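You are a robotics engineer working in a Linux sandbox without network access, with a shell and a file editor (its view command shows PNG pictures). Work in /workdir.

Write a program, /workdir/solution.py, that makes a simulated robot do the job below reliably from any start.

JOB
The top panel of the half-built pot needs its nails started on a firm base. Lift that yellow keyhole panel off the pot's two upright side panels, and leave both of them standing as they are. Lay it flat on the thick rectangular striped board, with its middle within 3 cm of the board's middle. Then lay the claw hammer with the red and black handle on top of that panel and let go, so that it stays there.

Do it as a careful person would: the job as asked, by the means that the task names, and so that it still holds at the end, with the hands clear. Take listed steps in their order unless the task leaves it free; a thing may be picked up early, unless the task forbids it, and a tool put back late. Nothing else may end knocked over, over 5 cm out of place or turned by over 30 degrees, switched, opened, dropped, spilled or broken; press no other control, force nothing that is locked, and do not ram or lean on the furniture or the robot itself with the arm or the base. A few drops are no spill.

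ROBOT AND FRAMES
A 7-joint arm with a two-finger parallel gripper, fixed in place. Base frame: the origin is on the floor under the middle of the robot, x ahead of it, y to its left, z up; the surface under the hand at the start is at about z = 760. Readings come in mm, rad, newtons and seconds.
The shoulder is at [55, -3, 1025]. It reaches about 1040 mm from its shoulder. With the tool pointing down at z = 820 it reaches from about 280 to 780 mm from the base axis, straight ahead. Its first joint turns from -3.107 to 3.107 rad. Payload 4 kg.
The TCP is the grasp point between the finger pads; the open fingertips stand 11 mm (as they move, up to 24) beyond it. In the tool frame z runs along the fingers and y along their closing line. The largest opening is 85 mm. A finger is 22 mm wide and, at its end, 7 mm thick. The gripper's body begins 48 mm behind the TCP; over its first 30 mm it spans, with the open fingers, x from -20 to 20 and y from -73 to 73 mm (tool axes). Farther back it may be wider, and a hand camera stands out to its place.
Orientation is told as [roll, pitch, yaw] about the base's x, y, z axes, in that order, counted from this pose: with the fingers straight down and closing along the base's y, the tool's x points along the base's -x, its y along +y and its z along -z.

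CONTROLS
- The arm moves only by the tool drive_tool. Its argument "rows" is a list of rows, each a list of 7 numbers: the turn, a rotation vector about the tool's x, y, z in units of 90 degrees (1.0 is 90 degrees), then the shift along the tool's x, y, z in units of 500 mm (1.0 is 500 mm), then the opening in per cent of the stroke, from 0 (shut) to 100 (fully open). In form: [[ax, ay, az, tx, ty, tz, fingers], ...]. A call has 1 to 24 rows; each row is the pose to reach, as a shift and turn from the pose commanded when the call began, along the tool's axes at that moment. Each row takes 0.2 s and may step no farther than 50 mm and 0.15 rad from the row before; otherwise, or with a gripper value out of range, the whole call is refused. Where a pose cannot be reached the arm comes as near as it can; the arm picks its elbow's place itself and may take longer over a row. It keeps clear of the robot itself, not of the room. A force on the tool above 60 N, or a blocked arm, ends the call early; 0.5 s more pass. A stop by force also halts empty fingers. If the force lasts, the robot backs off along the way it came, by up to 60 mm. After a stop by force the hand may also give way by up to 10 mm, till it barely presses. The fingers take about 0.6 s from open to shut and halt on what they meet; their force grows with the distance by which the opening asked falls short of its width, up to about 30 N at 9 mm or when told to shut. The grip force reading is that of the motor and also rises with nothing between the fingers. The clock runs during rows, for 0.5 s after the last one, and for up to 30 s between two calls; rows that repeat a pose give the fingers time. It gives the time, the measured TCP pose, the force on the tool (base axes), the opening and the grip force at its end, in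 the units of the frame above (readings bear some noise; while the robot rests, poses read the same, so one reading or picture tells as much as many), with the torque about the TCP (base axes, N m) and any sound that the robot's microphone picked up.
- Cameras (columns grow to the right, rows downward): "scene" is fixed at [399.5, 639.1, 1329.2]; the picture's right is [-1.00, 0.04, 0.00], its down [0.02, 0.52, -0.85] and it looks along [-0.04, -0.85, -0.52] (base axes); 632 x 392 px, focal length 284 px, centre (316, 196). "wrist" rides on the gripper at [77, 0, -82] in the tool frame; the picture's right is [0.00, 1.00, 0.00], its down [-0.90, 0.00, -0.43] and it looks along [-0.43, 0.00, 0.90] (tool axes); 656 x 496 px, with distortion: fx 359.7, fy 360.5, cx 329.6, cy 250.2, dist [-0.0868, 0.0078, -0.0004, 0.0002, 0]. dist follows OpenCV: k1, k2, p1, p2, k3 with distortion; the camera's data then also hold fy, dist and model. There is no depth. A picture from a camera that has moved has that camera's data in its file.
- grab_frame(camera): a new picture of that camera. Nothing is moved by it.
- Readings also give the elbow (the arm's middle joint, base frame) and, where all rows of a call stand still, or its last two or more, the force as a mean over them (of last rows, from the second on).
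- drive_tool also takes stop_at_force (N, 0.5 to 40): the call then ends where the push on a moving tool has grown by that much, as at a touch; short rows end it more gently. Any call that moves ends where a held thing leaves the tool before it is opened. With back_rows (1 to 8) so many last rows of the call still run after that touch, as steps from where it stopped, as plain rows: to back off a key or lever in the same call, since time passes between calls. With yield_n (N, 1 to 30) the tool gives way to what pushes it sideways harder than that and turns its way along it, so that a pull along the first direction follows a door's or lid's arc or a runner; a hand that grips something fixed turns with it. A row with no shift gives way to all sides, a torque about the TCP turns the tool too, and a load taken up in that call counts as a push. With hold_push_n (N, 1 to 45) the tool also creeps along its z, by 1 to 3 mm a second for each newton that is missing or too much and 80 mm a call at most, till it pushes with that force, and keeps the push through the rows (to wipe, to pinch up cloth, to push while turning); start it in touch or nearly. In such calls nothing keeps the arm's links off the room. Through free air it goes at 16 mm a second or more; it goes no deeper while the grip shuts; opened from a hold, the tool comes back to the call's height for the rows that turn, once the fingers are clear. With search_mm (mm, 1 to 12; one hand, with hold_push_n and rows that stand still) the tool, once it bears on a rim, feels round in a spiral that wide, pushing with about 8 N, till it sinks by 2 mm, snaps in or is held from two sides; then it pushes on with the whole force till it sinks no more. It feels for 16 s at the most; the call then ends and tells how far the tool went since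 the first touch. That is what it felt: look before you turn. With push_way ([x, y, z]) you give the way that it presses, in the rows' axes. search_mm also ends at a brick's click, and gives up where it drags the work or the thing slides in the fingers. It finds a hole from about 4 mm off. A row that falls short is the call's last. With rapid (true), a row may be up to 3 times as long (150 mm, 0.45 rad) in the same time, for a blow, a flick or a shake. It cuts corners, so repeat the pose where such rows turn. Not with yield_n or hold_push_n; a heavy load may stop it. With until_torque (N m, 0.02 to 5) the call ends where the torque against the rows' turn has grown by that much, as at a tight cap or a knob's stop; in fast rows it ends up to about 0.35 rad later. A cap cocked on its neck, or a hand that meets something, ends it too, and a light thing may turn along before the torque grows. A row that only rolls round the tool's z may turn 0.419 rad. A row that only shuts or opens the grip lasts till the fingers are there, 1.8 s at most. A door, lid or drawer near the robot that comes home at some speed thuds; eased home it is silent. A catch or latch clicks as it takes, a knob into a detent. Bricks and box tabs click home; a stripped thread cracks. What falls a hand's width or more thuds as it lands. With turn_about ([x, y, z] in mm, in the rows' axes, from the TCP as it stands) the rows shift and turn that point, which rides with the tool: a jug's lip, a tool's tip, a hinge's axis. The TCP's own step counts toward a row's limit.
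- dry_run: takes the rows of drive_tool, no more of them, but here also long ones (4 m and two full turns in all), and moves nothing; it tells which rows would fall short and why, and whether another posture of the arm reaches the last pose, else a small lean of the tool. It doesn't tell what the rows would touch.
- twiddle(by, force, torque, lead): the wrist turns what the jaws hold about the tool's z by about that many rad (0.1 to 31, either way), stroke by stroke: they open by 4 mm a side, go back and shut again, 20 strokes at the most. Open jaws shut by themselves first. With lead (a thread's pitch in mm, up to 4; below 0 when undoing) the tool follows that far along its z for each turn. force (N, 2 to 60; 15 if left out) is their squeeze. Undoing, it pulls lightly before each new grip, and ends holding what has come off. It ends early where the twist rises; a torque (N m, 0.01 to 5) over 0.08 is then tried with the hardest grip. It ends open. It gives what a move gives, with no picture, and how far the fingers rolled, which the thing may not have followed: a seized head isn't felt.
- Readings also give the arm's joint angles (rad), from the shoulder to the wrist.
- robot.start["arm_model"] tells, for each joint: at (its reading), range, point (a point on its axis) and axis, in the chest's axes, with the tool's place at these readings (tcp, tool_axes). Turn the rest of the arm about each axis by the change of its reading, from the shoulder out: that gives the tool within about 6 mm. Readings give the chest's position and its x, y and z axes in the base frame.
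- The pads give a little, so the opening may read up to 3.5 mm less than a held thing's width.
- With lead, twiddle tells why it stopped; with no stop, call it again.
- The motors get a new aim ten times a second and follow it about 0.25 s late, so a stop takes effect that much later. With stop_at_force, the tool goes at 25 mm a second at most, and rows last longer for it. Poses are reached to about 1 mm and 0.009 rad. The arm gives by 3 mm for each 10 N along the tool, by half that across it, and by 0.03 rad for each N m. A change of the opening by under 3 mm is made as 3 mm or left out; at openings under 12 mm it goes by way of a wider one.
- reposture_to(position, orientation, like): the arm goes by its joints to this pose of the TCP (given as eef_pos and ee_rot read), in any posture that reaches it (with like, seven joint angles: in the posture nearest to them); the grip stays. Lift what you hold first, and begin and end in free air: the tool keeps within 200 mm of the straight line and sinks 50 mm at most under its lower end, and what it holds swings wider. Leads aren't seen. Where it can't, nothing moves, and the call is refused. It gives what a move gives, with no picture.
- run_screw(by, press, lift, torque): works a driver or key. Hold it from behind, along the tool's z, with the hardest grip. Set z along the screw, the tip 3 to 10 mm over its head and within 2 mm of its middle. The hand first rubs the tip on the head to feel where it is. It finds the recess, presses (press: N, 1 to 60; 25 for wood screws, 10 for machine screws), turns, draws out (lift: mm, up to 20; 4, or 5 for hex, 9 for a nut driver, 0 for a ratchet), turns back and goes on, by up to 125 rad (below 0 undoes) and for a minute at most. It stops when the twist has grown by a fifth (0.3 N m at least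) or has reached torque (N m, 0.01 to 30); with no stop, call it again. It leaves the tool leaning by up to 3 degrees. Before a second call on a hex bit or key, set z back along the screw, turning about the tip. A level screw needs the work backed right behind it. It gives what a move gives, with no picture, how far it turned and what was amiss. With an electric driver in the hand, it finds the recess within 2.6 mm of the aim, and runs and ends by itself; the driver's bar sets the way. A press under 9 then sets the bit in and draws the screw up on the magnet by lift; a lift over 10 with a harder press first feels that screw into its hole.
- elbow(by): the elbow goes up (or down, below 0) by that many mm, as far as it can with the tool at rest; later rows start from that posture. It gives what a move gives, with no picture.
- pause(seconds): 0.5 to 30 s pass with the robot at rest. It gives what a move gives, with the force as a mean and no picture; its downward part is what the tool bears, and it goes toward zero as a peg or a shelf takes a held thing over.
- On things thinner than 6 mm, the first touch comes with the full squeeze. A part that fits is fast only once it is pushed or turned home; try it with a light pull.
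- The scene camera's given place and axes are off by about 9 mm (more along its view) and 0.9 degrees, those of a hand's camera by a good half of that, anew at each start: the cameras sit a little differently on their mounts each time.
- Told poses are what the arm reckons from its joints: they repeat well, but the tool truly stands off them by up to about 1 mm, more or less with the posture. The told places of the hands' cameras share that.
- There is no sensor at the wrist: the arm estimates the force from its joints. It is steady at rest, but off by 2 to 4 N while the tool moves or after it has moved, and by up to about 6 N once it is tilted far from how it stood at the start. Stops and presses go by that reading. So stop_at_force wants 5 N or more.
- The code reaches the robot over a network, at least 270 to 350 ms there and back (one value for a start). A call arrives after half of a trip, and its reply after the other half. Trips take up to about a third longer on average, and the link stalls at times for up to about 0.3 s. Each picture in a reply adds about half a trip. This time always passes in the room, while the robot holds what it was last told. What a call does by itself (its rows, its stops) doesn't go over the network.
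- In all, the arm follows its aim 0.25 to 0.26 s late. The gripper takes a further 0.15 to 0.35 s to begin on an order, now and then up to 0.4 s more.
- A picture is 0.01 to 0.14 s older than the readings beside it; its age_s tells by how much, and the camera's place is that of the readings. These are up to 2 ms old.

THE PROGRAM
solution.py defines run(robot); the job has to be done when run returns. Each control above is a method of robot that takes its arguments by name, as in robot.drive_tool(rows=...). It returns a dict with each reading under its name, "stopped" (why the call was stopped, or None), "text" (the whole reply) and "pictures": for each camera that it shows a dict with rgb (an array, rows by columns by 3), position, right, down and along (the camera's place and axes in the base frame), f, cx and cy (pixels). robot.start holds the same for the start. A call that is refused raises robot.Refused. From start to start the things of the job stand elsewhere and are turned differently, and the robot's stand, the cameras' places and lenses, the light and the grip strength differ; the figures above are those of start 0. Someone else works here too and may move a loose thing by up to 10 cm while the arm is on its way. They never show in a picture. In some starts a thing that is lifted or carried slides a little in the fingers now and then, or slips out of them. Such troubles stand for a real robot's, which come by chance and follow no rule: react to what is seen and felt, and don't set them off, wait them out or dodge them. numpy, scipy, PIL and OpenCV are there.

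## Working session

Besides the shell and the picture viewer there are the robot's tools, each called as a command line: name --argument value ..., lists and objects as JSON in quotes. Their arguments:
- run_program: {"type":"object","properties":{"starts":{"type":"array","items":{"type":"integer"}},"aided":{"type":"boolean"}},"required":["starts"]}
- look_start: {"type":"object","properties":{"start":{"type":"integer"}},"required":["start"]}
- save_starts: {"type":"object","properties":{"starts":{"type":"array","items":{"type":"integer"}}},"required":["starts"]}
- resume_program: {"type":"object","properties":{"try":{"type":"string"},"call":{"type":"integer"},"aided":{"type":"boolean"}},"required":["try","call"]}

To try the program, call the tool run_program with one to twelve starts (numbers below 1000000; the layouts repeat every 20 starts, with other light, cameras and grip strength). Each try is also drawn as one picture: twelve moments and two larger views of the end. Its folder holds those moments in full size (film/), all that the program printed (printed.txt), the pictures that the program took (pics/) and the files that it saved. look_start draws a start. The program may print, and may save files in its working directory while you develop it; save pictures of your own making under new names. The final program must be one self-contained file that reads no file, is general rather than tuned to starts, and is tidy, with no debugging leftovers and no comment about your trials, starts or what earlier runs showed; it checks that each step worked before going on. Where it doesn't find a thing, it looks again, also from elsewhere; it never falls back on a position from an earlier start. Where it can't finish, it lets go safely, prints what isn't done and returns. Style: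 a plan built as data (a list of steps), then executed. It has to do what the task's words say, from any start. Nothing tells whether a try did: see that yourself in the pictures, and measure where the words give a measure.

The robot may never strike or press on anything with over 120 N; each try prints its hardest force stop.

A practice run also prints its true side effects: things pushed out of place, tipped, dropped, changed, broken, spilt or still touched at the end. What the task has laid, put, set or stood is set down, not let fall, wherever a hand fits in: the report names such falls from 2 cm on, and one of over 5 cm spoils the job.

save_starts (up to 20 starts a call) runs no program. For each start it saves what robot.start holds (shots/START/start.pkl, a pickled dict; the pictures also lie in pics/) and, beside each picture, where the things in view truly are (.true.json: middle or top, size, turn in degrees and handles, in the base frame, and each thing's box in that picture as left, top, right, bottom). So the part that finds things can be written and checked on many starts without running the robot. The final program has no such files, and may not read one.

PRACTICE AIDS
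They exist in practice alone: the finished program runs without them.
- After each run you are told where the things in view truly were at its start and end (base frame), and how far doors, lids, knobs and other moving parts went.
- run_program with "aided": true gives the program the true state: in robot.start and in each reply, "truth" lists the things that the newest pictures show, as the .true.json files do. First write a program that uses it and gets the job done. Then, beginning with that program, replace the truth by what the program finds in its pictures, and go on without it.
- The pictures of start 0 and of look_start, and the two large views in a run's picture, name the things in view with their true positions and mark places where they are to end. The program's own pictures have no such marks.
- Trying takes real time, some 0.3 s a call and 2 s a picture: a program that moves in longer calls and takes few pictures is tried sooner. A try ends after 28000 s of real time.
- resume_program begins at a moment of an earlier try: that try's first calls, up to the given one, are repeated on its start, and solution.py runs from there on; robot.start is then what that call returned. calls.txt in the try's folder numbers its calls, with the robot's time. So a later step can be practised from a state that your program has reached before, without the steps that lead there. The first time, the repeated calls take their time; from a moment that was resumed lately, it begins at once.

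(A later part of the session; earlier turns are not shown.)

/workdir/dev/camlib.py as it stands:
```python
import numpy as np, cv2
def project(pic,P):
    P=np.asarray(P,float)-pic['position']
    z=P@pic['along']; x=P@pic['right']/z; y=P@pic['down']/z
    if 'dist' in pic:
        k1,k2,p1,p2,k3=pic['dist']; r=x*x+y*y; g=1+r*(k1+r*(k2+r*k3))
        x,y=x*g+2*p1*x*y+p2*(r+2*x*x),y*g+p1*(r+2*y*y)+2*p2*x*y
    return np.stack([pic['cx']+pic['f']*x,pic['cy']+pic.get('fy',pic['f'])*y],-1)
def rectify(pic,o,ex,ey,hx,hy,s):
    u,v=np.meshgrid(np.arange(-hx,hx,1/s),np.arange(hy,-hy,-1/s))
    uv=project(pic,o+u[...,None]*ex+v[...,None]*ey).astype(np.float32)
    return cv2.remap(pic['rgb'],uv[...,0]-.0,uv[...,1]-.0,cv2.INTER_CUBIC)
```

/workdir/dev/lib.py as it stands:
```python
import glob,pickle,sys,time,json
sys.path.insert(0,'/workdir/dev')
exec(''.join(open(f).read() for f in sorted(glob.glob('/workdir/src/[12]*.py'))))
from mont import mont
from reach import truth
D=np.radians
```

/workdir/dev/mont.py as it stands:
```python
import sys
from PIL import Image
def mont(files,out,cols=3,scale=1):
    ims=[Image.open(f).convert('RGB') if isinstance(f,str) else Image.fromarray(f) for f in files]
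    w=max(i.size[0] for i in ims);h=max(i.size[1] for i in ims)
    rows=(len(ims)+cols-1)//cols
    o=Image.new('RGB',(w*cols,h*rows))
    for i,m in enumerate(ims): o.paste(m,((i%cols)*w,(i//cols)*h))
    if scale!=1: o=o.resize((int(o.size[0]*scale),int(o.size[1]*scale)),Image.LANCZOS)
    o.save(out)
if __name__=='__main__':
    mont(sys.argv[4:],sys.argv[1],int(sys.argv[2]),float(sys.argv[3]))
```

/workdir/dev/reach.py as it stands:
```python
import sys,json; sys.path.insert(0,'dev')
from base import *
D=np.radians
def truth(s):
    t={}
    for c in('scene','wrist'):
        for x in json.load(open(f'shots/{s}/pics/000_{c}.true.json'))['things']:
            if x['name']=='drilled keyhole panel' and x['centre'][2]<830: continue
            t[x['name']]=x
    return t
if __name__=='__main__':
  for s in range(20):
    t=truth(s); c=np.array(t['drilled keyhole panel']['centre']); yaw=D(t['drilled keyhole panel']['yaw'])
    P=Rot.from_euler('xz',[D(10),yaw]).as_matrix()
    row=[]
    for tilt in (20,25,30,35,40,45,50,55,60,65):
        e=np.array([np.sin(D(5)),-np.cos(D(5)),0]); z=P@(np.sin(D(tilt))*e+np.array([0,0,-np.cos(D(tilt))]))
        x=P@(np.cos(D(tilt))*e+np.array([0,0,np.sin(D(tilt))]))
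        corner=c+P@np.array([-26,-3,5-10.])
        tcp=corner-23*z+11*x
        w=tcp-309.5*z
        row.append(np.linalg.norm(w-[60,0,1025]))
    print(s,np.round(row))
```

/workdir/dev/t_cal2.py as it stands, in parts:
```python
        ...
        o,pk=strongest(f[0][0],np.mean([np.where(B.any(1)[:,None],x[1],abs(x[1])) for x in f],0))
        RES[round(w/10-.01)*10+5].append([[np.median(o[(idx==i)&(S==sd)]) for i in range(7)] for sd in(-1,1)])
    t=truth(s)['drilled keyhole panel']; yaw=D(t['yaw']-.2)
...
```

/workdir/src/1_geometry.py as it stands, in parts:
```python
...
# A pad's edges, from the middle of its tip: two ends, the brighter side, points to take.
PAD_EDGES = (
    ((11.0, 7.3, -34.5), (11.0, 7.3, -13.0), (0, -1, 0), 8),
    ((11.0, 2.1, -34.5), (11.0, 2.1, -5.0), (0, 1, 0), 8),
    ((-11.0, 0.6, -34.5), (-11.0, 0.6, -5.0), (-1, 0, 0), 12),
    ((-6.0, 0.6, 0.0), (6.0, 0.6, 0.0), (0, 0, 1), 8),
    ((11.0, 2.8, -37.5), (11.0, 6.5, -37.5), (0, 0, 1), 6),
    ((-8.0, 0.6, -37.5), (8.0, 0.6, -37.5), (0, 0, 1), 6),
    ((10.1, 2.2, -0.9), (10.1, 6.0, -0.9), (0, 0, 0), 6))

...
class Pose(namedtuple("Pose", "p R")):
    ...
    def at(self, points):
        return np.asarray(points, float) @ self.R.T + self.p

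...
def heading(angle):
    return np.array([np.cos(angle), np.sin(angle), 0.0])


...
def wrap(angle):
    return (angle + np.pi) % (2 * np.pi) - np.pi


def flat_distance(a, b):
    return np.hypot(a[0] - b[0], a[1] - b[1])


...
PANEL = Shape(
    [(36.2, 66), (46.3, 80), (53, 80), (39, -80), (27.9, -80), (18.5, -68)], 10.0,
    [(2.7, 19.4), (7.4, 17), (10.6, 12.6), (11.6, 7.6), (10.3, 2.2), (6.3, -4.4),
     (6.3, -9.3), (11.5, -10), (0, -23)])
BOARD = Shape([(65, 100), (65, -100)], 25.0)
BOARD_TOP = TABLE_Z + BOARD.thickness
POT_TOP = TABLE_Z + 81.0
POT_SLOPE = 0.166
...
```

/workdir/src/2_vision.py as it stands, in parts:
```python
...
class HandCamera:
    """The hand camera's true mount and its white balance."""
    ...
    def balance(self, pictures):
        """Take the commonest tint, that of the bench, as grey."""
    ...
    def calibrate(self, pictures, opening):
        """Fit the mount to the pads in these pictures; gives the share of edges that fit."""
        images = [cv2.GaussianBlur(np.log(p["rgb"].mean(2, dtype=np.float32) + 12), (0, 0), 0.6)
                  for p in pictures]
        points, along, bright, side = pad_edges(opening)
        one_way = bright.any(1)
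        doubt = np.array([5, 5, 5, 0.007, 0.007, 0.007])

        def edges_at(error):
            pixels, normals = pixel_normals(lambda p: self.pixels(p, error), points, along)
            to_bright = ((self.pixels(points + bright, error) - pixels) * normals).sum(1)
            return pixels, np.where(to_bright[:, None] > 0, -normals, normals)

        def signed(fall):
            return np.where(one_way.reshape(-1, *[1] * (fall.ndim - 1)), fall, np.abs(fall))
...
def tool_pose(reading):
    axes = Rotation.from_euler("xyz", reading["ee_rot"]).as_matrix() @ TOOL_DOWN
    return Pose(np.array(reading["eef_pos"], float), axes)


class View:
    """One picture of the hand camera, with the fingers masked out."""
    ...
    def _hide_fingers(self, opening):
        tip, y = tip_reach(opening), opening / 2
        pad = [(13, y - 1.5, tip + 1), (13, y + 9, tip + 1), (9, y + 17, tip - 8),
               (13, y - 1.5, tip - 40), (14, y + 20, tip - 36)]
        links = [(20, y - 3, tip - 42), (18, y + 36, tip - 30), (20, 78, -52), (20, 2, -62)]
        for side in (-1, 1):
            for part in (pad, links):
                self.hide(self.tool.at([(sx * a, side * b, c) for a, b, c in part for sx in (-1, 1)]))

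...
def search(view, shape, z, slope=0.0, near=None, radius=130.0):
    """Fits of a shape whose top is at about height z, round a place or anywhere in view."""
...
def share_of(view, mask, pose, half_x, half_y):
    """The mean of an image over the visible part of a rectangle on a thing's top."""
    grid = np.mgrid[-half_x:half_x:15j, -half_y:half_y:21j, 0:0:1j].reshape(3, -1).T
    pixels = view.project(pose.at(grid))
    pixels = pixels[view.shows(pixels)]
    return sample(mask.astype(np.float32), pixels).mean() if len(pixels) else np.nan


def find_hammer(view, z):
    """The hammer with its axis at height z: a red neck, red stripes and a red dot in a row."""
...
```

```bash
cd /workdir; sed -i 's/RES\[round(w\/10-.01)\*10+5\]/RES[85 if w>60 else 45]/' dev/t_cal2.py; python3 dev/t_cal2.py 2>&1 | sed 's/np.float64//g'
```

```text
1 [(0.97), (0.69), (0.87)] [[0.1, 0.1, 0.3], [-0.1, -0.3, -0.3]] [([0.9, 2.3, 0.9], [0.7, 0.4, 0.1], (0.96), (0.91)), ([0.4, 1.8, 0.2], [0.3, -0.6, 0.1], (1.0), (0.54))]
2 [(0.95), (0.88), (0.94)] [[0.0, -0.1, -0.0], [0.0, -0.0, -0.0]] [([-0.2, 2.4, 1.0], [0.1, 0.5, 0.2], (0.97), (0.91)), ([-0.0, 2.4, 0.5], [-0.1, -0.3, 0.2], (1.0), (0.54))]
3 [(0.91), (0.86), (0.85)] [[0.1, 0.3, 0.3], [-0.0, 0.3, 0.3]] [([-0.9, 2.1, 0.8], [1.0, 0.5, 0.2], (0.98), (0.92)), ([-0.8, 1.2, 0.5], [0.8, -0.3, 0.2], (1.0), (0.51))]
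4 [(0.95), (0.84), (0.89)] [[-0.0, -0.0, 0.0], [-0.1, -0.1, 0.0]] [([0.4, -0.7, 2.1], [-0.4, 0.4, 0.2], (0.97), (0.92)), ([0.2, -0.0, 1.3], [-0.6, -0.6, 0.3], (1.0), (0.53))]
5 [(0.87), (0.84), (0.65)] [[0.0, 0.3, 0.7], [-0.0, 0.2, 0.6]] [([0.0, 2.3, -0.2], [1.0, 0.5, 0.1], (0.96), (0.94)), ([0.0, 1.6, -0.4], [0.8, -0.3, 0.1], (1.0), (0.54))]
6 [(0.92), (0.6), (0.65)] [[0.1, 0.4, 1.0], [-0.0, -0.1, 0.1]] [([0.7, 2.2, 0.0], [1.1, -0.1, 0.3], (0.95), (0.9)), ([-0.0, 1.1, 0.6], [0.9, -0.6, 0.2], (1.0), (0.53))]
7 [(0.91), (0.94), (0.95)] [[-0.0, -0.1, -0.0], [0.0, 0.0, -0.0]] [([-1.2, 0.5, 1.0], [-0.4, 0.6, 0.2], (0.98), (0.93)), ([-1.1, 1.0, 0.2], [-0.5, -0.2, 0.2], (1.0), (0.5))]
8 [(0.92), (0.91), (0.91)] [[-0.0, -0.1, 0.0], [-0.0, -0.1, -0.2]] [([-0.6, -1.5, 1.9], [-0.4, 0.4, 0.1], (0.95), (0.91)), ([-0.8, -0.8, 0.8], [-0.7, -0.7, 0.1], (1.0), (0.54))]
10 [(0.89), (0.75), (0.91)] [[-0.0, -0.1, -0.0], [0.0, -0.0, -0.1]] [([-0.4, -0.5, 2.4], [-0.3, 0.1, 0.2], (0.96), (0.92)), ([-0.6, -0.2, 1.0], [-0.6, -0.7, 0.2], (1.0), (0.55))]
12 [(0.87), (0.75), (0.86)] [[-0.1, 0.0, -0.0], [-0.0, -0.2, -0.3]] [([-0.3, 1.1, 0.5], [0.0, 0.6, 0.2], (0.97), (0.95)), ([-0.5, 1.3, -0.3], [-0.3, -0.2, 0.2], (1.0), (0.53))]
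13 [(0.97), (0.94), (0.94)] [[0.0, 0.0, 0.1], [-0.0, 0.0, 0.1]] [([-0.3, -0.1, 2.5], [0.3, 0.7, 0.1], (0.97), (0.91)), ([-0.3, -0.2, 1.3], [-0.2, -0.3, 0.1], (1.0), (0.52))]
19 [(0.91), (0.91), (0.92)] [[0.0, 0.1, -0.0], [-0.0, -0.0, -0.0]] [([-0.5, 1.8, 0.4], [-0.2, 0.4, 0.1], (0.93), (0.91)), ([-0.2, 2.0, -0.8], [-0.9, -0.4, 0.0], (1.0), (0.54))]
0.5996081829071045 [-4.5600e-02 -1.2689e+00 -4.9996e+00 -2.1000e-03  1.8000e-03 -1.1000e-03] [1.9582 3.1701 4.7295 0.0089 0.0052 0.0054] [ 76.75781267   0.16585784 -81.04139373] [0.34244437 0.34434463 0.35524775]
85 [[ 0.38 -0.21  0.04 -0.52  1.1  -0.4   0.87]
 [ 0.52 -0.2   0.02 -0.77  1.34 -0.35  0.76]]
45 [[-0.44  0.73  1.31 -0.07  0.51 -0.85  1.09]
 [-0.51  0.9  -0.7  -0.77  2.83 -0.88  0.75]]
```

```bash
cd /workdir; python3 - <<'E'
s=open('src/1_geometry.py').read()
a=s.index('PAD_EDGES = ('); b=s.index('\n\n\n# ----',a)
s=s[:a]+'''PAD_EDGES = (
    ((11.0, 7.4, -34.5), (11.0, 7.4, -13.0), (0, -1, 0), 8),
    ((11.0, 2.1, -34.5), (11.0, 2.1, -5.0), (0, 1, 0), 8),
    ((-11.0, 0.5, -34.5), (-11.0, 0.5, -5.0), (-1, 0, 0), 12),
    ((-6.0, 0.4, 0.0), (6.0, 0.4, 0.0), (0, 0, 1), 8),
    ((11.0, 2.8, -38.1), (11.0, 6.5, -38.1), (0, 0, 1), 6),
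    ((-8.0, 0.5, -37.5), (8.0, 0.5, -37.5), (0, 0, 1), 6),
    ((9.8, 2.2, -1.2), (9.8, 6.0, -1.2), (0, 0, 0), 6))'''+s[b:]
s=s.replace('-81.5]','-81.0]')
open('src/1_geometry.py','w').write(s)
s=open('src/2_vision.py').read()
s=s.replace("links = [(20, y - 3, tip - 42), (18, y + 36, tip - 30), (20, 78, -52), (20, 2, -62)]","links = [(16, y - 1, tip - 42), (12, y + 30, tip - 33), (14, 78, -56), (20, y / 2, -62)]")
open('src/2_vision.py','w').write(s)
E
python3 dev/t_cal2.py 2>&1 | sed 's/np.float64//g' | cut -c1-220
cat > dev/t_find.py <<'E'
exec(open('dev/lib.py').read())
def hue(v,pose):
    g=share_of(v,v.light,pose,30,55); y=share_of(v,v.yellow,pose,30,55); return y/g
for s in map(int,sys.argv[1:]):
    st=pickle.load(open(f'shots/{s}/start.pkl','rb')); V=pickle.load(open(f'runs/005_start{s}/views.pkl','rb'))
    cam=HandCamera(st); cam.calibrate([st['pictures']['wrist'],V[0][2]],85.1); cam.balance([st['pictures']['wrist'],V[0][2]])
    T=truth(s); c=np.array(T['drilled keyhole panel']['centre']); b=np.array(T['scrap board']['centre']); h=np.array(T['claw hammer']['centre']); a=D(T['claw hammer']['yaw'])
    neck=h-30*heading(a)+8*heading(a+np.pi/2)
    for i in (0,1,2,3,6,7):
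        v=View(V[i][2],cam,85.1); t=time.time(); o=f'{s} v{i}'
        last=[]
        for f in search(v,PANEL,POT_TOP,POT_SLOPE):
            if f.support>.6 and f.seen>.5 and all(flat_distance(f.pose.p,p)>10 for p in last): last.append(f.pose.p); o+=' P[d%.0f z%.0f sl%.0f s%.2f/%.2f]'%(flat_distance(f.pose.p,c),f.pose.p[2],np.degrees(np.arcsin(f.pose.R[2,1])),f.support,f.seen)
        last=[]
        for f in search(v,BOARD,BOARD_TOP):
            if f.support>.5 and f.seen>.3 and all(flat_distance(f.pose.p,p)>10 for p in last): last.append(f.pose.p); o+=' B[d%.0f s%.2f/%.2f w%.2f]'%(flat_distance(f.pose.p,b),f.support,f.seen,share_of(v,v.wood,f.pose,58,92))
        r=find_hammer(v,773)
        if r: o+=' H[%s %.1f %.2f]'%(((r[0].p-neck)@r[0].R)[:2].round(),np.degrees(wrap(r[0].yaw-a)),r[1])
        print(o,'%.1fs'%(time.time()-t) if i==0 else '')
E
python3 dev/t_find.py 1 2 6 7 13 19
```

```text
1 [(0.9), (0.88), (0.89)] [[0.0, 0.1, 0.1], [-0.0, 0.0, -0.0]] [([0.7, 3.1, 0.5], [1.0, 0.5, 0.2], (0.96), (0.91)), ([0.3, 2.2, 0.0], [0.7, -0.5, 0.2], (1.0), (0.55))]
2 [(0.85), (0.94), (0.92)] [[0.1, 0.3, 0.3], [-0.0, 0.5, 0.4]] [([-0.3, 4.2, -0.2], [1.0, 0.6, 0.2], (0.97), (0.91)), ([-0.1, 3.3, 0.2], [0.8, -0.2, 0.2], (1.0), (0.55))]
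3 [(0.9), (0.89), (0.89)] [[0.1, 0.4, 0.3], [-0.0, 0.3, 0.3]] [([-1.0, 2.1, 0.7], [0.9, 0.6, 0.2], (0.98), (0.92)), ([-0.8, 1.3, 0.2], [0.5, -0.4, 0.0], (1.0), (0.56))]
4 [(0.95), (0.89), (0.93)] [[0.0, 0.4, 0.4], [-0.0, 0.6, 0.4]] [([0.1, 0.7, 1.1], [0.3, 0.4, 0.1], (0.97), (0.92)), ([0.1, 0.6, 1.0], [0.1, -0.5, 0.1], (1.0), (0.55))]
5 [(0.91), (0.87), (0.88)] [[0.0, 0.5, 0.5], [0.0, 0.3, 0.2]] [([-0.0, 2.4, 0.0], [0.9, 0.5, 0.1], (0.96), (0.94)), ([0.0, 1.8, -0.2], [0.8, -0.3, 0.1], (1.0), (0.55))]
6 [(0.88), (0.91), (0.91)] [[0.0, 0.1, 0.0], [-0.0, 0.0, 0.0]] [([0.5, 2.5, 0.3], [1.1, 0.0, 0.3], (0.95), (0.9)), ([-0.1, 1.5, 0.8], [0.9, -0.5, 0.2], (1.0), (0.55))]
7 [(0.95), (0.94), (0.86)] [[-0.0, 0.6, 0.5], [-0.0, -0.0, -0.1]] [([-1.3, 2.7, -0.4], [0.7, 0.6, 0.3], (0.98), (0.93)), ([-1.1, 2.0, -0.3], [0.5, -0.1, 0.3], (1.0), (0.57))]
8 [(0.92), (0.88), (0.88)] [[0.0, 0.2, 0.4], [0.0, -0.1, -0.0]] [([-0.7, -0.4, 1.2], [0.1, 0.3, 0.0], (0.95), (0.92)), ([-0.8, -0.4, 0.6], [-0.1, -0.7, 0.0], (1.0), (0.56))]
10 [(0.89), (0.93), (0.91)] [[-0.0, 0.2, 0.2], [-0.0, 0.0, -0.1]] [([-0.5, 0.5, 1.7], [0.2, 0.2, 0.2], (0.96), (0.92)), ([-0.6, 0.3, 0.8], [-0.1, -0.7, 0.2], (1.0), (0.56))]
12 [(0.89), (0.89), (0.88)] [[-0.1, 0.3, 0.3], [-0.0, 0.2, 0.1]] [([-0.5, 2.5, -0.4], [0.7, 0.6, 0.1], (0.97), (0.95)), ([-0.5, 1.9, -0.5], [0.4, -0.1, 0.1], (1.0), (0.55))]
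13 [(0.98), (0.94), (0.94)] [[0.0, 0.1, 0.1], [-0.0, 0.1, 0.1]] [([-0.3, -0.5, 2.8], [-0.0, 0.7, 0.1], (0.97), (0.91)), ([-0.3, -0.3, 1.3], [-0.5, -0.3, 0.1], (1.0), (0.56))]
19 [(0.97), (0.94), (0.95)] [[0.0, 0.0, -0.0], [-0.0, 0.0, -0.0]] [([-0.4, 0.5, 1.2], [-0.9, 0.3, 0.1], (0.93), (0.91)), ([-0.1, 1.4, -0.6], [-1.5, -0.5, -0.0], (1.0), (0.55))]
0.6468803882598877 [-7.5400e-02 -1.7068e+00 -4.7655e+00 -7.4000e-03  2.2000e-03 -9.0000e-04] [1.9654 3.2871 4.6604 0.0104 0.0049 0.0053] [ 76.75781267   0.16585784 -81.04139373] [0.34244437 0.34434463 0.35524775]
85 [[-0.09 -0.01  0.25 -0.09  0.88 -0.32  0.05]
 [ 0.01  0.    0.15 -0.25  0.78 -0.21  0.04]]
45 [[-0.94  0.92  1.89  0.08 -0.36 -0.56  0.64]
 [-1.04  1.17 -0.6  -0.3   2.61 -0.49  0.28]]
1 v0 P[d286 z789 sl6 s0.76/0.67] P[d289 z819 sl8 s0.71/0.59] B[d3 s1.00/0.90 w1.00] B[d48 s0.57/0.70 w0.92] B[d52 s0.52/0.78 w0.81] 1.1s
1 v1 
1 v2 P[d8 z847 sl9 s0.91/1.00] P[d264 z863 sl-4 s0.67/1.00] B[d4 s1.00/0.93 w1.00] B[d29 s0.60/0.80 w0.93] B[d27 s0.54/1.00 w0.86] 
1 v3 B[d4 s1.00/1.00 w1.00] B[d24 s0.55/1.00 w0.90] B[d34 s0.53/1.00 w0.86] H[[ 1. -4.] -0.9 0.98] 
1 v6 B[d359 s0.51/0.40 w0.75] H[[-1. -2.] -0.8 1.00] 
1 v7 B[d2 s1.00/1.00 w1.00] B[d20 s0.55/1.00 w0.90] B[d37 s0.52/1.00 w0.86] H[[ 3. -2.] -1.2 0.96] 
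2 v0 P[d415 z778 sl-4 s0.65/0.84] P[d385 z832 sl13 s0.61/0.89] P[d272 z809 sl-1 s0.60/0.61] B[d3 s0.99/0.80 w1.00] B[d32 s0.56/0.80 w0.84] H[[-3. -2.] -0.5 1.01] 0.8s
2 v1 P[d5 z848 sl10 s0.99/1.00] P[d272 z870 sl-0 s0.97/0.88] P[d258 z880 sl3 s0.69/0.83] H[[-1. -3.] -0.3 1.01] 
2 v2 P[d9 z847 sl8 s0.88/1.00] P[d281 z858 sl-1 s0.71/1.00] P[d264 z867 sl5 s0.76/0.70] B[d4 s1.00/0.61 w1.00] B[d34 s0.61/0.73 w0.84] B[d20 s0.65/0.56 w1.00] B[d49 s0.54/0.76 w0.71] H[[6. 3.] -3.2 0.94] 
2 v3 B[d3 s1.00/1.00 w1.00] B[d27 s0.55/1.00 w0.90] B[d33 s0.53/1.00 w0.86] H[[ 2. -2.] -0.5 0.97] 
2 v6 H[[-1. -3.] -0.4 1.01] 
2 v7 B[d2 s1.00/1.00 w1.00] B[d25 s0.55/1.00 w0.90] B[d32 s0.52/1.00 w0.86] H[[ 2. -1.] -2.1 0.95] 
6 v0 P[d284 z831 sl5 s0.60/0.99] B[d8 s1.00/1.00 w1.00] B[d36 s0.52/1.00 w0.90] H[[-7. -5.] -1.1 1.04] 0.7s
6 v1 H[[-10.  -1.] -2.9 1.06] 
6 v2 P[d291 z802 sl-7 s0.99/1.00] P[d12 z850 sl10 s0.91/1.00] P[d12 z857 sl13 s0.62/1.00] B[d6 s1.00/1.00 w1.00] B[d33 s0.54/1.00 w0.88] B[d28 s0.54/1.00 w0.86] B[d49 s0.52/0.77 w0.89] H[[ 2. -6.] -0.6 0.99] 
6 v3 P[d280 z842 sl-3 s0.62/1.00] P[d343 z840 sl12 s0.60/0.70] B[d6 s1.00/1.00 w1.00] B[d25 s0.53/1.00 w0.86] B[d35 s0.52/1.00 w0.86] H[[1. 3.] -5.8 0.99] 
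6 v6 B[d3 s0.98/0.78 w1.00] B[d51 s0.67/0.59 w0.65] H[[ 0. -2.] -0.7 1.01] 
6 v7 B[d3 s1.00/1.00 w1.00] B[d31 s0.53/1.00 w0.86] H[[ 3. -4.] -0.8 0.97] 
7 v0 B[d6 s0.98/1.00 w1.00] B[d22 s0.52/1.00 w0.90] H[[2. 9.] -1.3 0.99] 1.2s
7 v1 P[d4 z856 sl8 s0.91/1.00] P[d263 z856 sl-2 s0.69/1.00] H[[3. 5.] -0.9 0.98] 
7 v2 P[d29 z810 sl-23 s0.64/0.57] H[[-1.  4.] -0.8 1.04] 
7 v3 P[d446 z923 sl-32 s0.75/0.62] P[d422 z843 sl14 s0.62/0.73] B[d7 s0.72/0.48 w1.00] B[d494 s0.61/0.36 w0.96] H[[-0.  7.] -0.8 1.03] 
7 v6 H[[1. 2.] -0.8 1.01] 
7 v7 B[d4 s1.00/1.00 w1.00] B[d31 s0.53/1.00 w0.86] 
13 v0 P[d340 z850 sl-4 s0.61/1.00] B[d9 s1.00/1.00 w1.00] B[d19 s0.54/1.00 w0.90] B[d38 s0.53/1.00 w0.86] H[[-5.  1.] -0.9 1.00] 0.7s
13 v1 P[d289 z860 sl1 s0.73/1.00] P[d370 z868 sl2 s0.62/0.89] B[d6 s0.99/0.82 w1.00] 
13 v2 P[d1 z851 sl10 s1.00/1.00] P[d25 z841 sl12 s0.62/1.00] P[d302 z824 sl12 s0.60/0.86] B[d6 s0.90/0.76 w1.00] B[d586 s0.78/0.62 w0.92] B[d22 s0.55/0.74 w0.95] B[d54 s0.51/0.77 w0.67] H[[-3.  2.] -1.2 1.00] 
13 v3 P[d307 z842 sl-1 s0.61/1.00] B[d9 s0.99/1.00 w1.00] B[d31 s0.52/1.00 w0.86] H[[-7.  3.] -1.8 1.02] 
13 v6 B[d5 s1.00/0.67 w1.00] B[d46 s0.65/0.63 w0.79] H[[-3.  1.] -1.1 1.02] 
13 v7 B[d5 s1.00/1.00 w1.00] B[d35 s0.53/1.00 w0.86] B[d30 s0.52/1.00 w0.86] H[[1. 1.] -1.5 0.96] 
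19 v0 P[d363 z827 sl-4 s0.62/1.00] P[d428 z889 sl25 s0.62/1.00] P[d382 z799 sl-2 s0.61/1.00] B[d7 s0.76/1.00 w1.00] H[[-2.  5.] -1.0 0.99] 0.9s
19 v1 P[d4 z846 sl10 s0.96/1.00] P[d281 z844 sl-2 s0.71/1.00] B[d4 s1.00/0.93 w1.00] B[d17 s0.64/0.98 w0.95] B[d29 s0.58/0.83 w0.90] B[d473 s0.53/1.00 w0.89] B[d68 s0.53/0.75 w0.77] 
19 v2 P[d2 z847 sl9 s0.99/1.00] P[d25 z834 sl9 s0.71/1.00] P[d292 z800 sl-3 s0.83/0.53] B[d623 s0.57/0.73 w0.95] B[d603 s0.52/0.80 w0.95] H[[-3.  3.] -0.7 1.01] 
19 v3 P[d388 z884 sl13 s0.69/0.99] P[d344 z852 sl6 s0.61/1.00] P[d398 z815 sl11 s0.61/1.00] B[d4 s1.00/0.95 w1.00] B[d18 s0.97/0.67 w0.93] H[[-4.  5.] -0.6 1.03] 
19 v6 H[[-2.  1.] -0.7 1.01] 
19 v7 B[d3 s1.00/1.00 w1.00] B[d16 s0.61/1.00 w0.95] B[d31 s0.52/1.00 w0.86] 
```

```bash
cd /workdir; sed -i 's/-38.1)/-37.9)/g' src/1_geometry.py; sed -i 's/doubt = np.array(\[5, 5, 5, 0.007, 0.007, 0.007\])/doubt = np.array([5, 5, 5, 0.002, 0.002, 0.005])/' src/2_vision.py; python3 dev/t_cal2.py 2>&1 | sed 's/np.float64//g' | cut -c1-220 | head -13; python3 - <<'E'
exec(open('dev/lib.py').read())
import camlib
ims=[]
for s,ax in((16,0),(4,0),(3,1)):
    st=pickle.load(open(f'shots/{s}/start.pkl','rb')); T=tool_pose(st)
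    ex=T.R[:,ax]; im=camlib.rectify(st['pictures']['scene'],T.at([0,0,-130]),ex,-T.R[:,2],130,170,1.8).copy()
    for x in range(-120,121,20):
        for z in range(-280,41,20): cv2.circle(im,(int((x+130)*1.8),int((z+300)*1.8)),2 if x and z else 3,(255,0,0),-1)
    ims.append(im)
mont(ims,'pics/a.png',3)
E
```

```text
1 [(0.98), (0.86), (0.89)] [[-0.0, 0.1, 0.2], [-0.0, -0.0, -0.1]] [([1.0, 2.2, 1.1], [0.6, 0.3, 0.2], (0.96), (0.91)), ([0.4, 1.8, 0.2], [0.2, -0.6, 0.2], (1.0), (0.55))]
2 [(0.87), (0.94), (0.89)] [[0.1, -0.0, 0.0], [-0.0, 0.0, 0.1]] [([0.0, 2.8, 0.7], [0.3, 0.5, 0.3], (0.97), (0.91)), ([0.0, 2.7, 0.4], [0.1, -0.3, 0.2], (1.0), (0.55))]
3 [(0.88), (0.89), (0.89)] [[0.1, 0.1, 0.2], [-0.0, 0.1, 0.2]] [([-0.6, 1.5, 1.1], [0.7, 0.3, 0.2], (0.98), (0.92)), ([-0.6, 1.0, 0.4], [0.3, -0.6, 0.1], (1.0), (0.56))]
4 [(0.95), (0.87), (0.89)] [[0.0, 0.1, 0.3], [-0.0, 0.2, 0.3]] [([-0.2, 0.3, 1.3], [0.1, 0.6, 0.1], (0.97), (0.92)), ([-0.0, 0.4, 1.0], [-0.1, -0.3, 0.1], (1.0), (0.55))]
5 [(0.93), (0.84), (0.85)] [[0.0, 0.3, 0.5], [0.0, 0.3, 0.3]] [([-0.2, 2.1, 0.1], [0.8, 0.6, 0.1], (0.96), (0.94)), ([-0.0, 1.6, -0.3], [0.6, -0.2, 0.1], (1.0), (0.55))]
6 [(0.85), (0.86), (0.85)] [[0.0, 0.1, 0.1], [0.0, 0.1, 0.1]] [([0.3, 2.0, 0.4], [0.9, 0.1, 0.2], (0.95), (0.9)), ([-0.1, 1.2, 0.8], [0.7, -0.5, 0.2], (1.0), (0.55))]
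7 [(0.94), (0.87), (0.85)] [[-0.1, 0.1, 0.1], [-0.0, 0.1, -0.1]] [([-0.7, 1.6, 0.5], [0.1, 0.4, 0.3], (0.98), (0.93)), ([-0.9, 1.6, -0.0], [-0.1, -0.4, 0.3], (1.0), (0.57))]
8 [(0.92), (0.87), (0.85)] [[0.0, -0.1, 0.2], [0.0, -0.1, -0.1]] [([-1.0, -1.2, 1.5], [-0.2, 0.4, -0.0], (0.95), (0.92)), ([-0.9, -0.8, 0.6], [-0.4, -0.6, -0.0], (1.0), (0.56))]
10 [(0.94), (0.89), (0.89)] [[0.0, 0.1, 0.2], [-0.1, 0.1, -0.1]] [([-0.2, 0.4, 1.8], [0.2, 0.0, 0.2], (0.96), (0.92)), ([-0.5, 0.2, 0.9], [-0.1, -0.9, 0.2], (1.0), (0.56))]
12 [(0.89), (0.88), (0.87)] [[-0.1, -0.0, 0.1], [-0.0, 0.1, -0.0]] [([0.1, 1.7, 0.1], [0.3, 0.3, 0.1], (0.97), (0.94)), ([-0.3, 1.6, -0.3], [0.0, -0.4, 0.1], (1.0), (0.55))]
13 [(0.98), (0.94), (0.94)] [[0.0, -0.0, 0.1], [0.0, -0.0, 0.1]] [([0.2, -0.2, 2.7], [0.2, 0.4, 0.1], (0.97), (0.91)), ([-0.1, -0.2, 1.4], [-0.3, -0.5, 0.1], (1.0), (0.56))]
19 [(0.97), (0.94), (0.94)] [[0.0, 0.1, -0.0], [-0.0, 0.1, -0.0]] [([-0.5, 1.5, 0.6], [-0.4, 0.4, 0.1], (0.93), (0.91)), ([-0.2, 1.9, -0.7], [-1.0, -0.4, -0.0], (1.0), (0.55))]
0.7965342998504639 [ 8.0800e-02 -1.2988e+00 -4.9236e+00 -3.4000e-03  1.0000e-03 -5.0000e-04] [2.1900e+00 3.2808e+00 4.6914e+00 6.9000e-03 2.3000e-03 5.7000e-03] [ 76.75781267   0.16585784 -81.04139373] [0.34244437 0.3443
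```

View /workdir/pics/a.png

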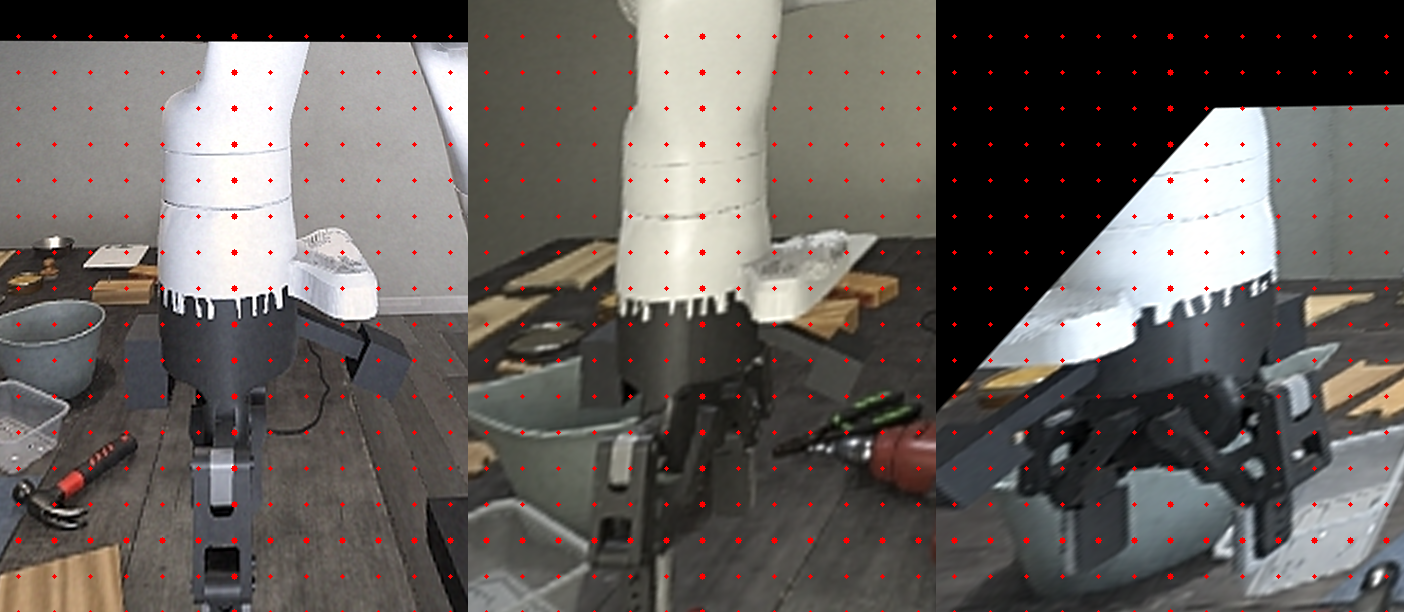

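```bash
cd /workdir && cat src/1_geometry.py
```

```text
"""Move the pot's keyhole panel onto the striped board, then lay the hammer on it.

The panel is wider than the jaws, so it is pinched between its keyhole and one long
edge. All things are found with the hand camera, whose mount is first measured
against the fingers. Lengths are in mm and angles in rad.
"""
from collections import namedtuple

import cv2
import numpy as np
from scipy.ndimage import map_coordinates
from scipy.optimize import least_squares
from scipy.spatial.transform import Rotation

UP = np.array([0.0, 0.0, 1.0])
TABLE_Z = 760.0

# The robot.
TOOL_DOWN = np.diag([-1.0, 1.0, -1.0])
STROKE = 85.0
PAD_HALF_WIDTH = 11.0
CAMERA_AT = np.array([77.0, 0.0, -81.0])
CAMERA_LEAN = 0.444
# A pad's edges, from the middle of its tip: two ends, the brighter side, points to take.
PAD_EDGES = (
    ((11.0, 7.4, -34.5), (11.0, 7.4, -13.0), (0, -1, 0), 8),
    ((11.0, 2.1, -34.5), (11.0, 2.1, -5.0), (0, 1, 0), 8),
    ((-11.0, 0.5, -34.5), (-11.0, 0.5, -5.0), (-1, 0, 0), 12),
    ((-6.0, 0.4, 0.0), (6.0, 0.4, 0.0), (0, 0, 1), 8),
    ((11.0, 2.8, -37.9), (11.0, 6.5, -37.9), (0, 0, 1), 6),
    ((-8.0, 0.5, -37.5), (8.0, 0.5, -37.5), (0, 0, 1), 6),
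    ((9.8, 2.2, -1.2), (9.8, 6.0, -1.2), (0, 0, 0), 6))


# ---------------------------------------------------------------- geometry

class Pose(namedtuple("Pose", "p R")):
    """A place and a set of axes."""

    def at(self, points):
        return np.asarray(points, float) @ self.R.T + self.p

    def times(self, other):
        return Pose(self.at(other.p), self.R @ other.R)

    def inverse(self):
        return Pose(-self.R.T @ self.p, self.R.T)

    def moved(self, shift):
        return Pose(self.p + shift, self.R)

    @property
    def yaw(self):
        return azimuth(self.R[:, 0])

    @property
    def tilt(self):
        return np.arccos(np.clip(self.R[2, 2], -1, 1))


def turn(vector):
    return Rotation.from_rotvec(vector).as_matrix()


def turn_of(matrix):
    return Rotation.from_matrix(matrix).as_rotvec()


def heading(angle):
    return np.array([np.cos(angle), np.sin(angle), 0.0])


def azimuth(vector):
    return np.arctan2(vector[1], vector[0])


def wrap(angle):
    return (angle + np.pi) % (2 * np.pi) - np.pi


def flat_distance(a, b):
    return np.hypot(a[0] - b[0], a[1] - b[1])


def lying(place, yaw, slope=0.0):
    """A thing turned by yaw, with its y axis raised by slope."""
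    return Pose(np.asarray(place, float), turn(yaw * UP) @ turn([slope, 0, 0]))


def tool_axes(yaw, lean):
    """Fingers down and leaning toward yaw, with the camera on that side."""
    return turn((yaw + np.pi) * UP) @ turn([0, lean, 0]) @ TOOL_DOWN


def tip_reach(opening):
    """How far the fingertips stand beyond the TCP; their links swing on an arc."""
    return np.sqrt(57.15 ** 2 - (opening / 2 - 4.9) ** 2) - 32.6


class Shape:
    """A flat thing with a mirror-symmetric outline; its origin is mid top face."""

    def __init__(self, half_outline, thickness, half_hole=()):
        self.thickness = thickness
        self.corners = self._mirrored(half_outline)
        rims = [self._rim(self.corners, 1)]
        if half_hole:
            rims.append(self._rim(self._mirrored(half_hole), -1))
        self.points, self.normals = (np.concatenate(part) for part in zip(*rims))
        self.in_hole = np.arange(len(self.points)) >= len(rims[0][0])

    @staticmethod
    def _mirrored(half):
        return np.array([(x, y, 0.0) for x, y in half]
                        + [(-x, y, 0.0) for x, y in half[::-1] if x])

    @staticmethod
    def _rim(corners, outward):
        points, normals = [], []
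        for a, b in zip(corners, np.roll(corners, -1, 0)):
            length = np.linalg.norm(b - a)
            count = max(1, int(length / 5) - 1)
            for k in range(count):
                points.append(a + (b - a) * (k + 1) / (count + 1))
                normals.append(outward * np.cross(UP, b - a) / length)
        return np.array(points), np.array(normals)


# The things. The panel's y axis points to its wide end.
PANEL = Shape(
    [(36.2, 66), (46.3, 80), (53, 80), (39, -80), (27.9, -80), (18.5, -68)], 10.0,
    [(2.7, 19.4), (7.4, 17), (10.6, 12.6), (11.6, 7.6), (10.3, 2.2), (6.3, -4.4),
     (6.3, -9.3), (11.5, -10), (0, -23)])
BOARD = Shape([(65, 100), (65, -100)], 25.0)
BOARD_TOP = TABLE_Z + BOARD.thickness
POT_TOP = TABLE_Z + 81.0
POT_SLOPE = 0.166

# The hammer's origin is the middle of its red neck; its x axis runs down the handle.
HAMMER_RADIUS = 13.0
HAMMER_STRIPES = (40.0, 52.0, 64.0, 76.0)
HAMMER_DOT = 103.0
```

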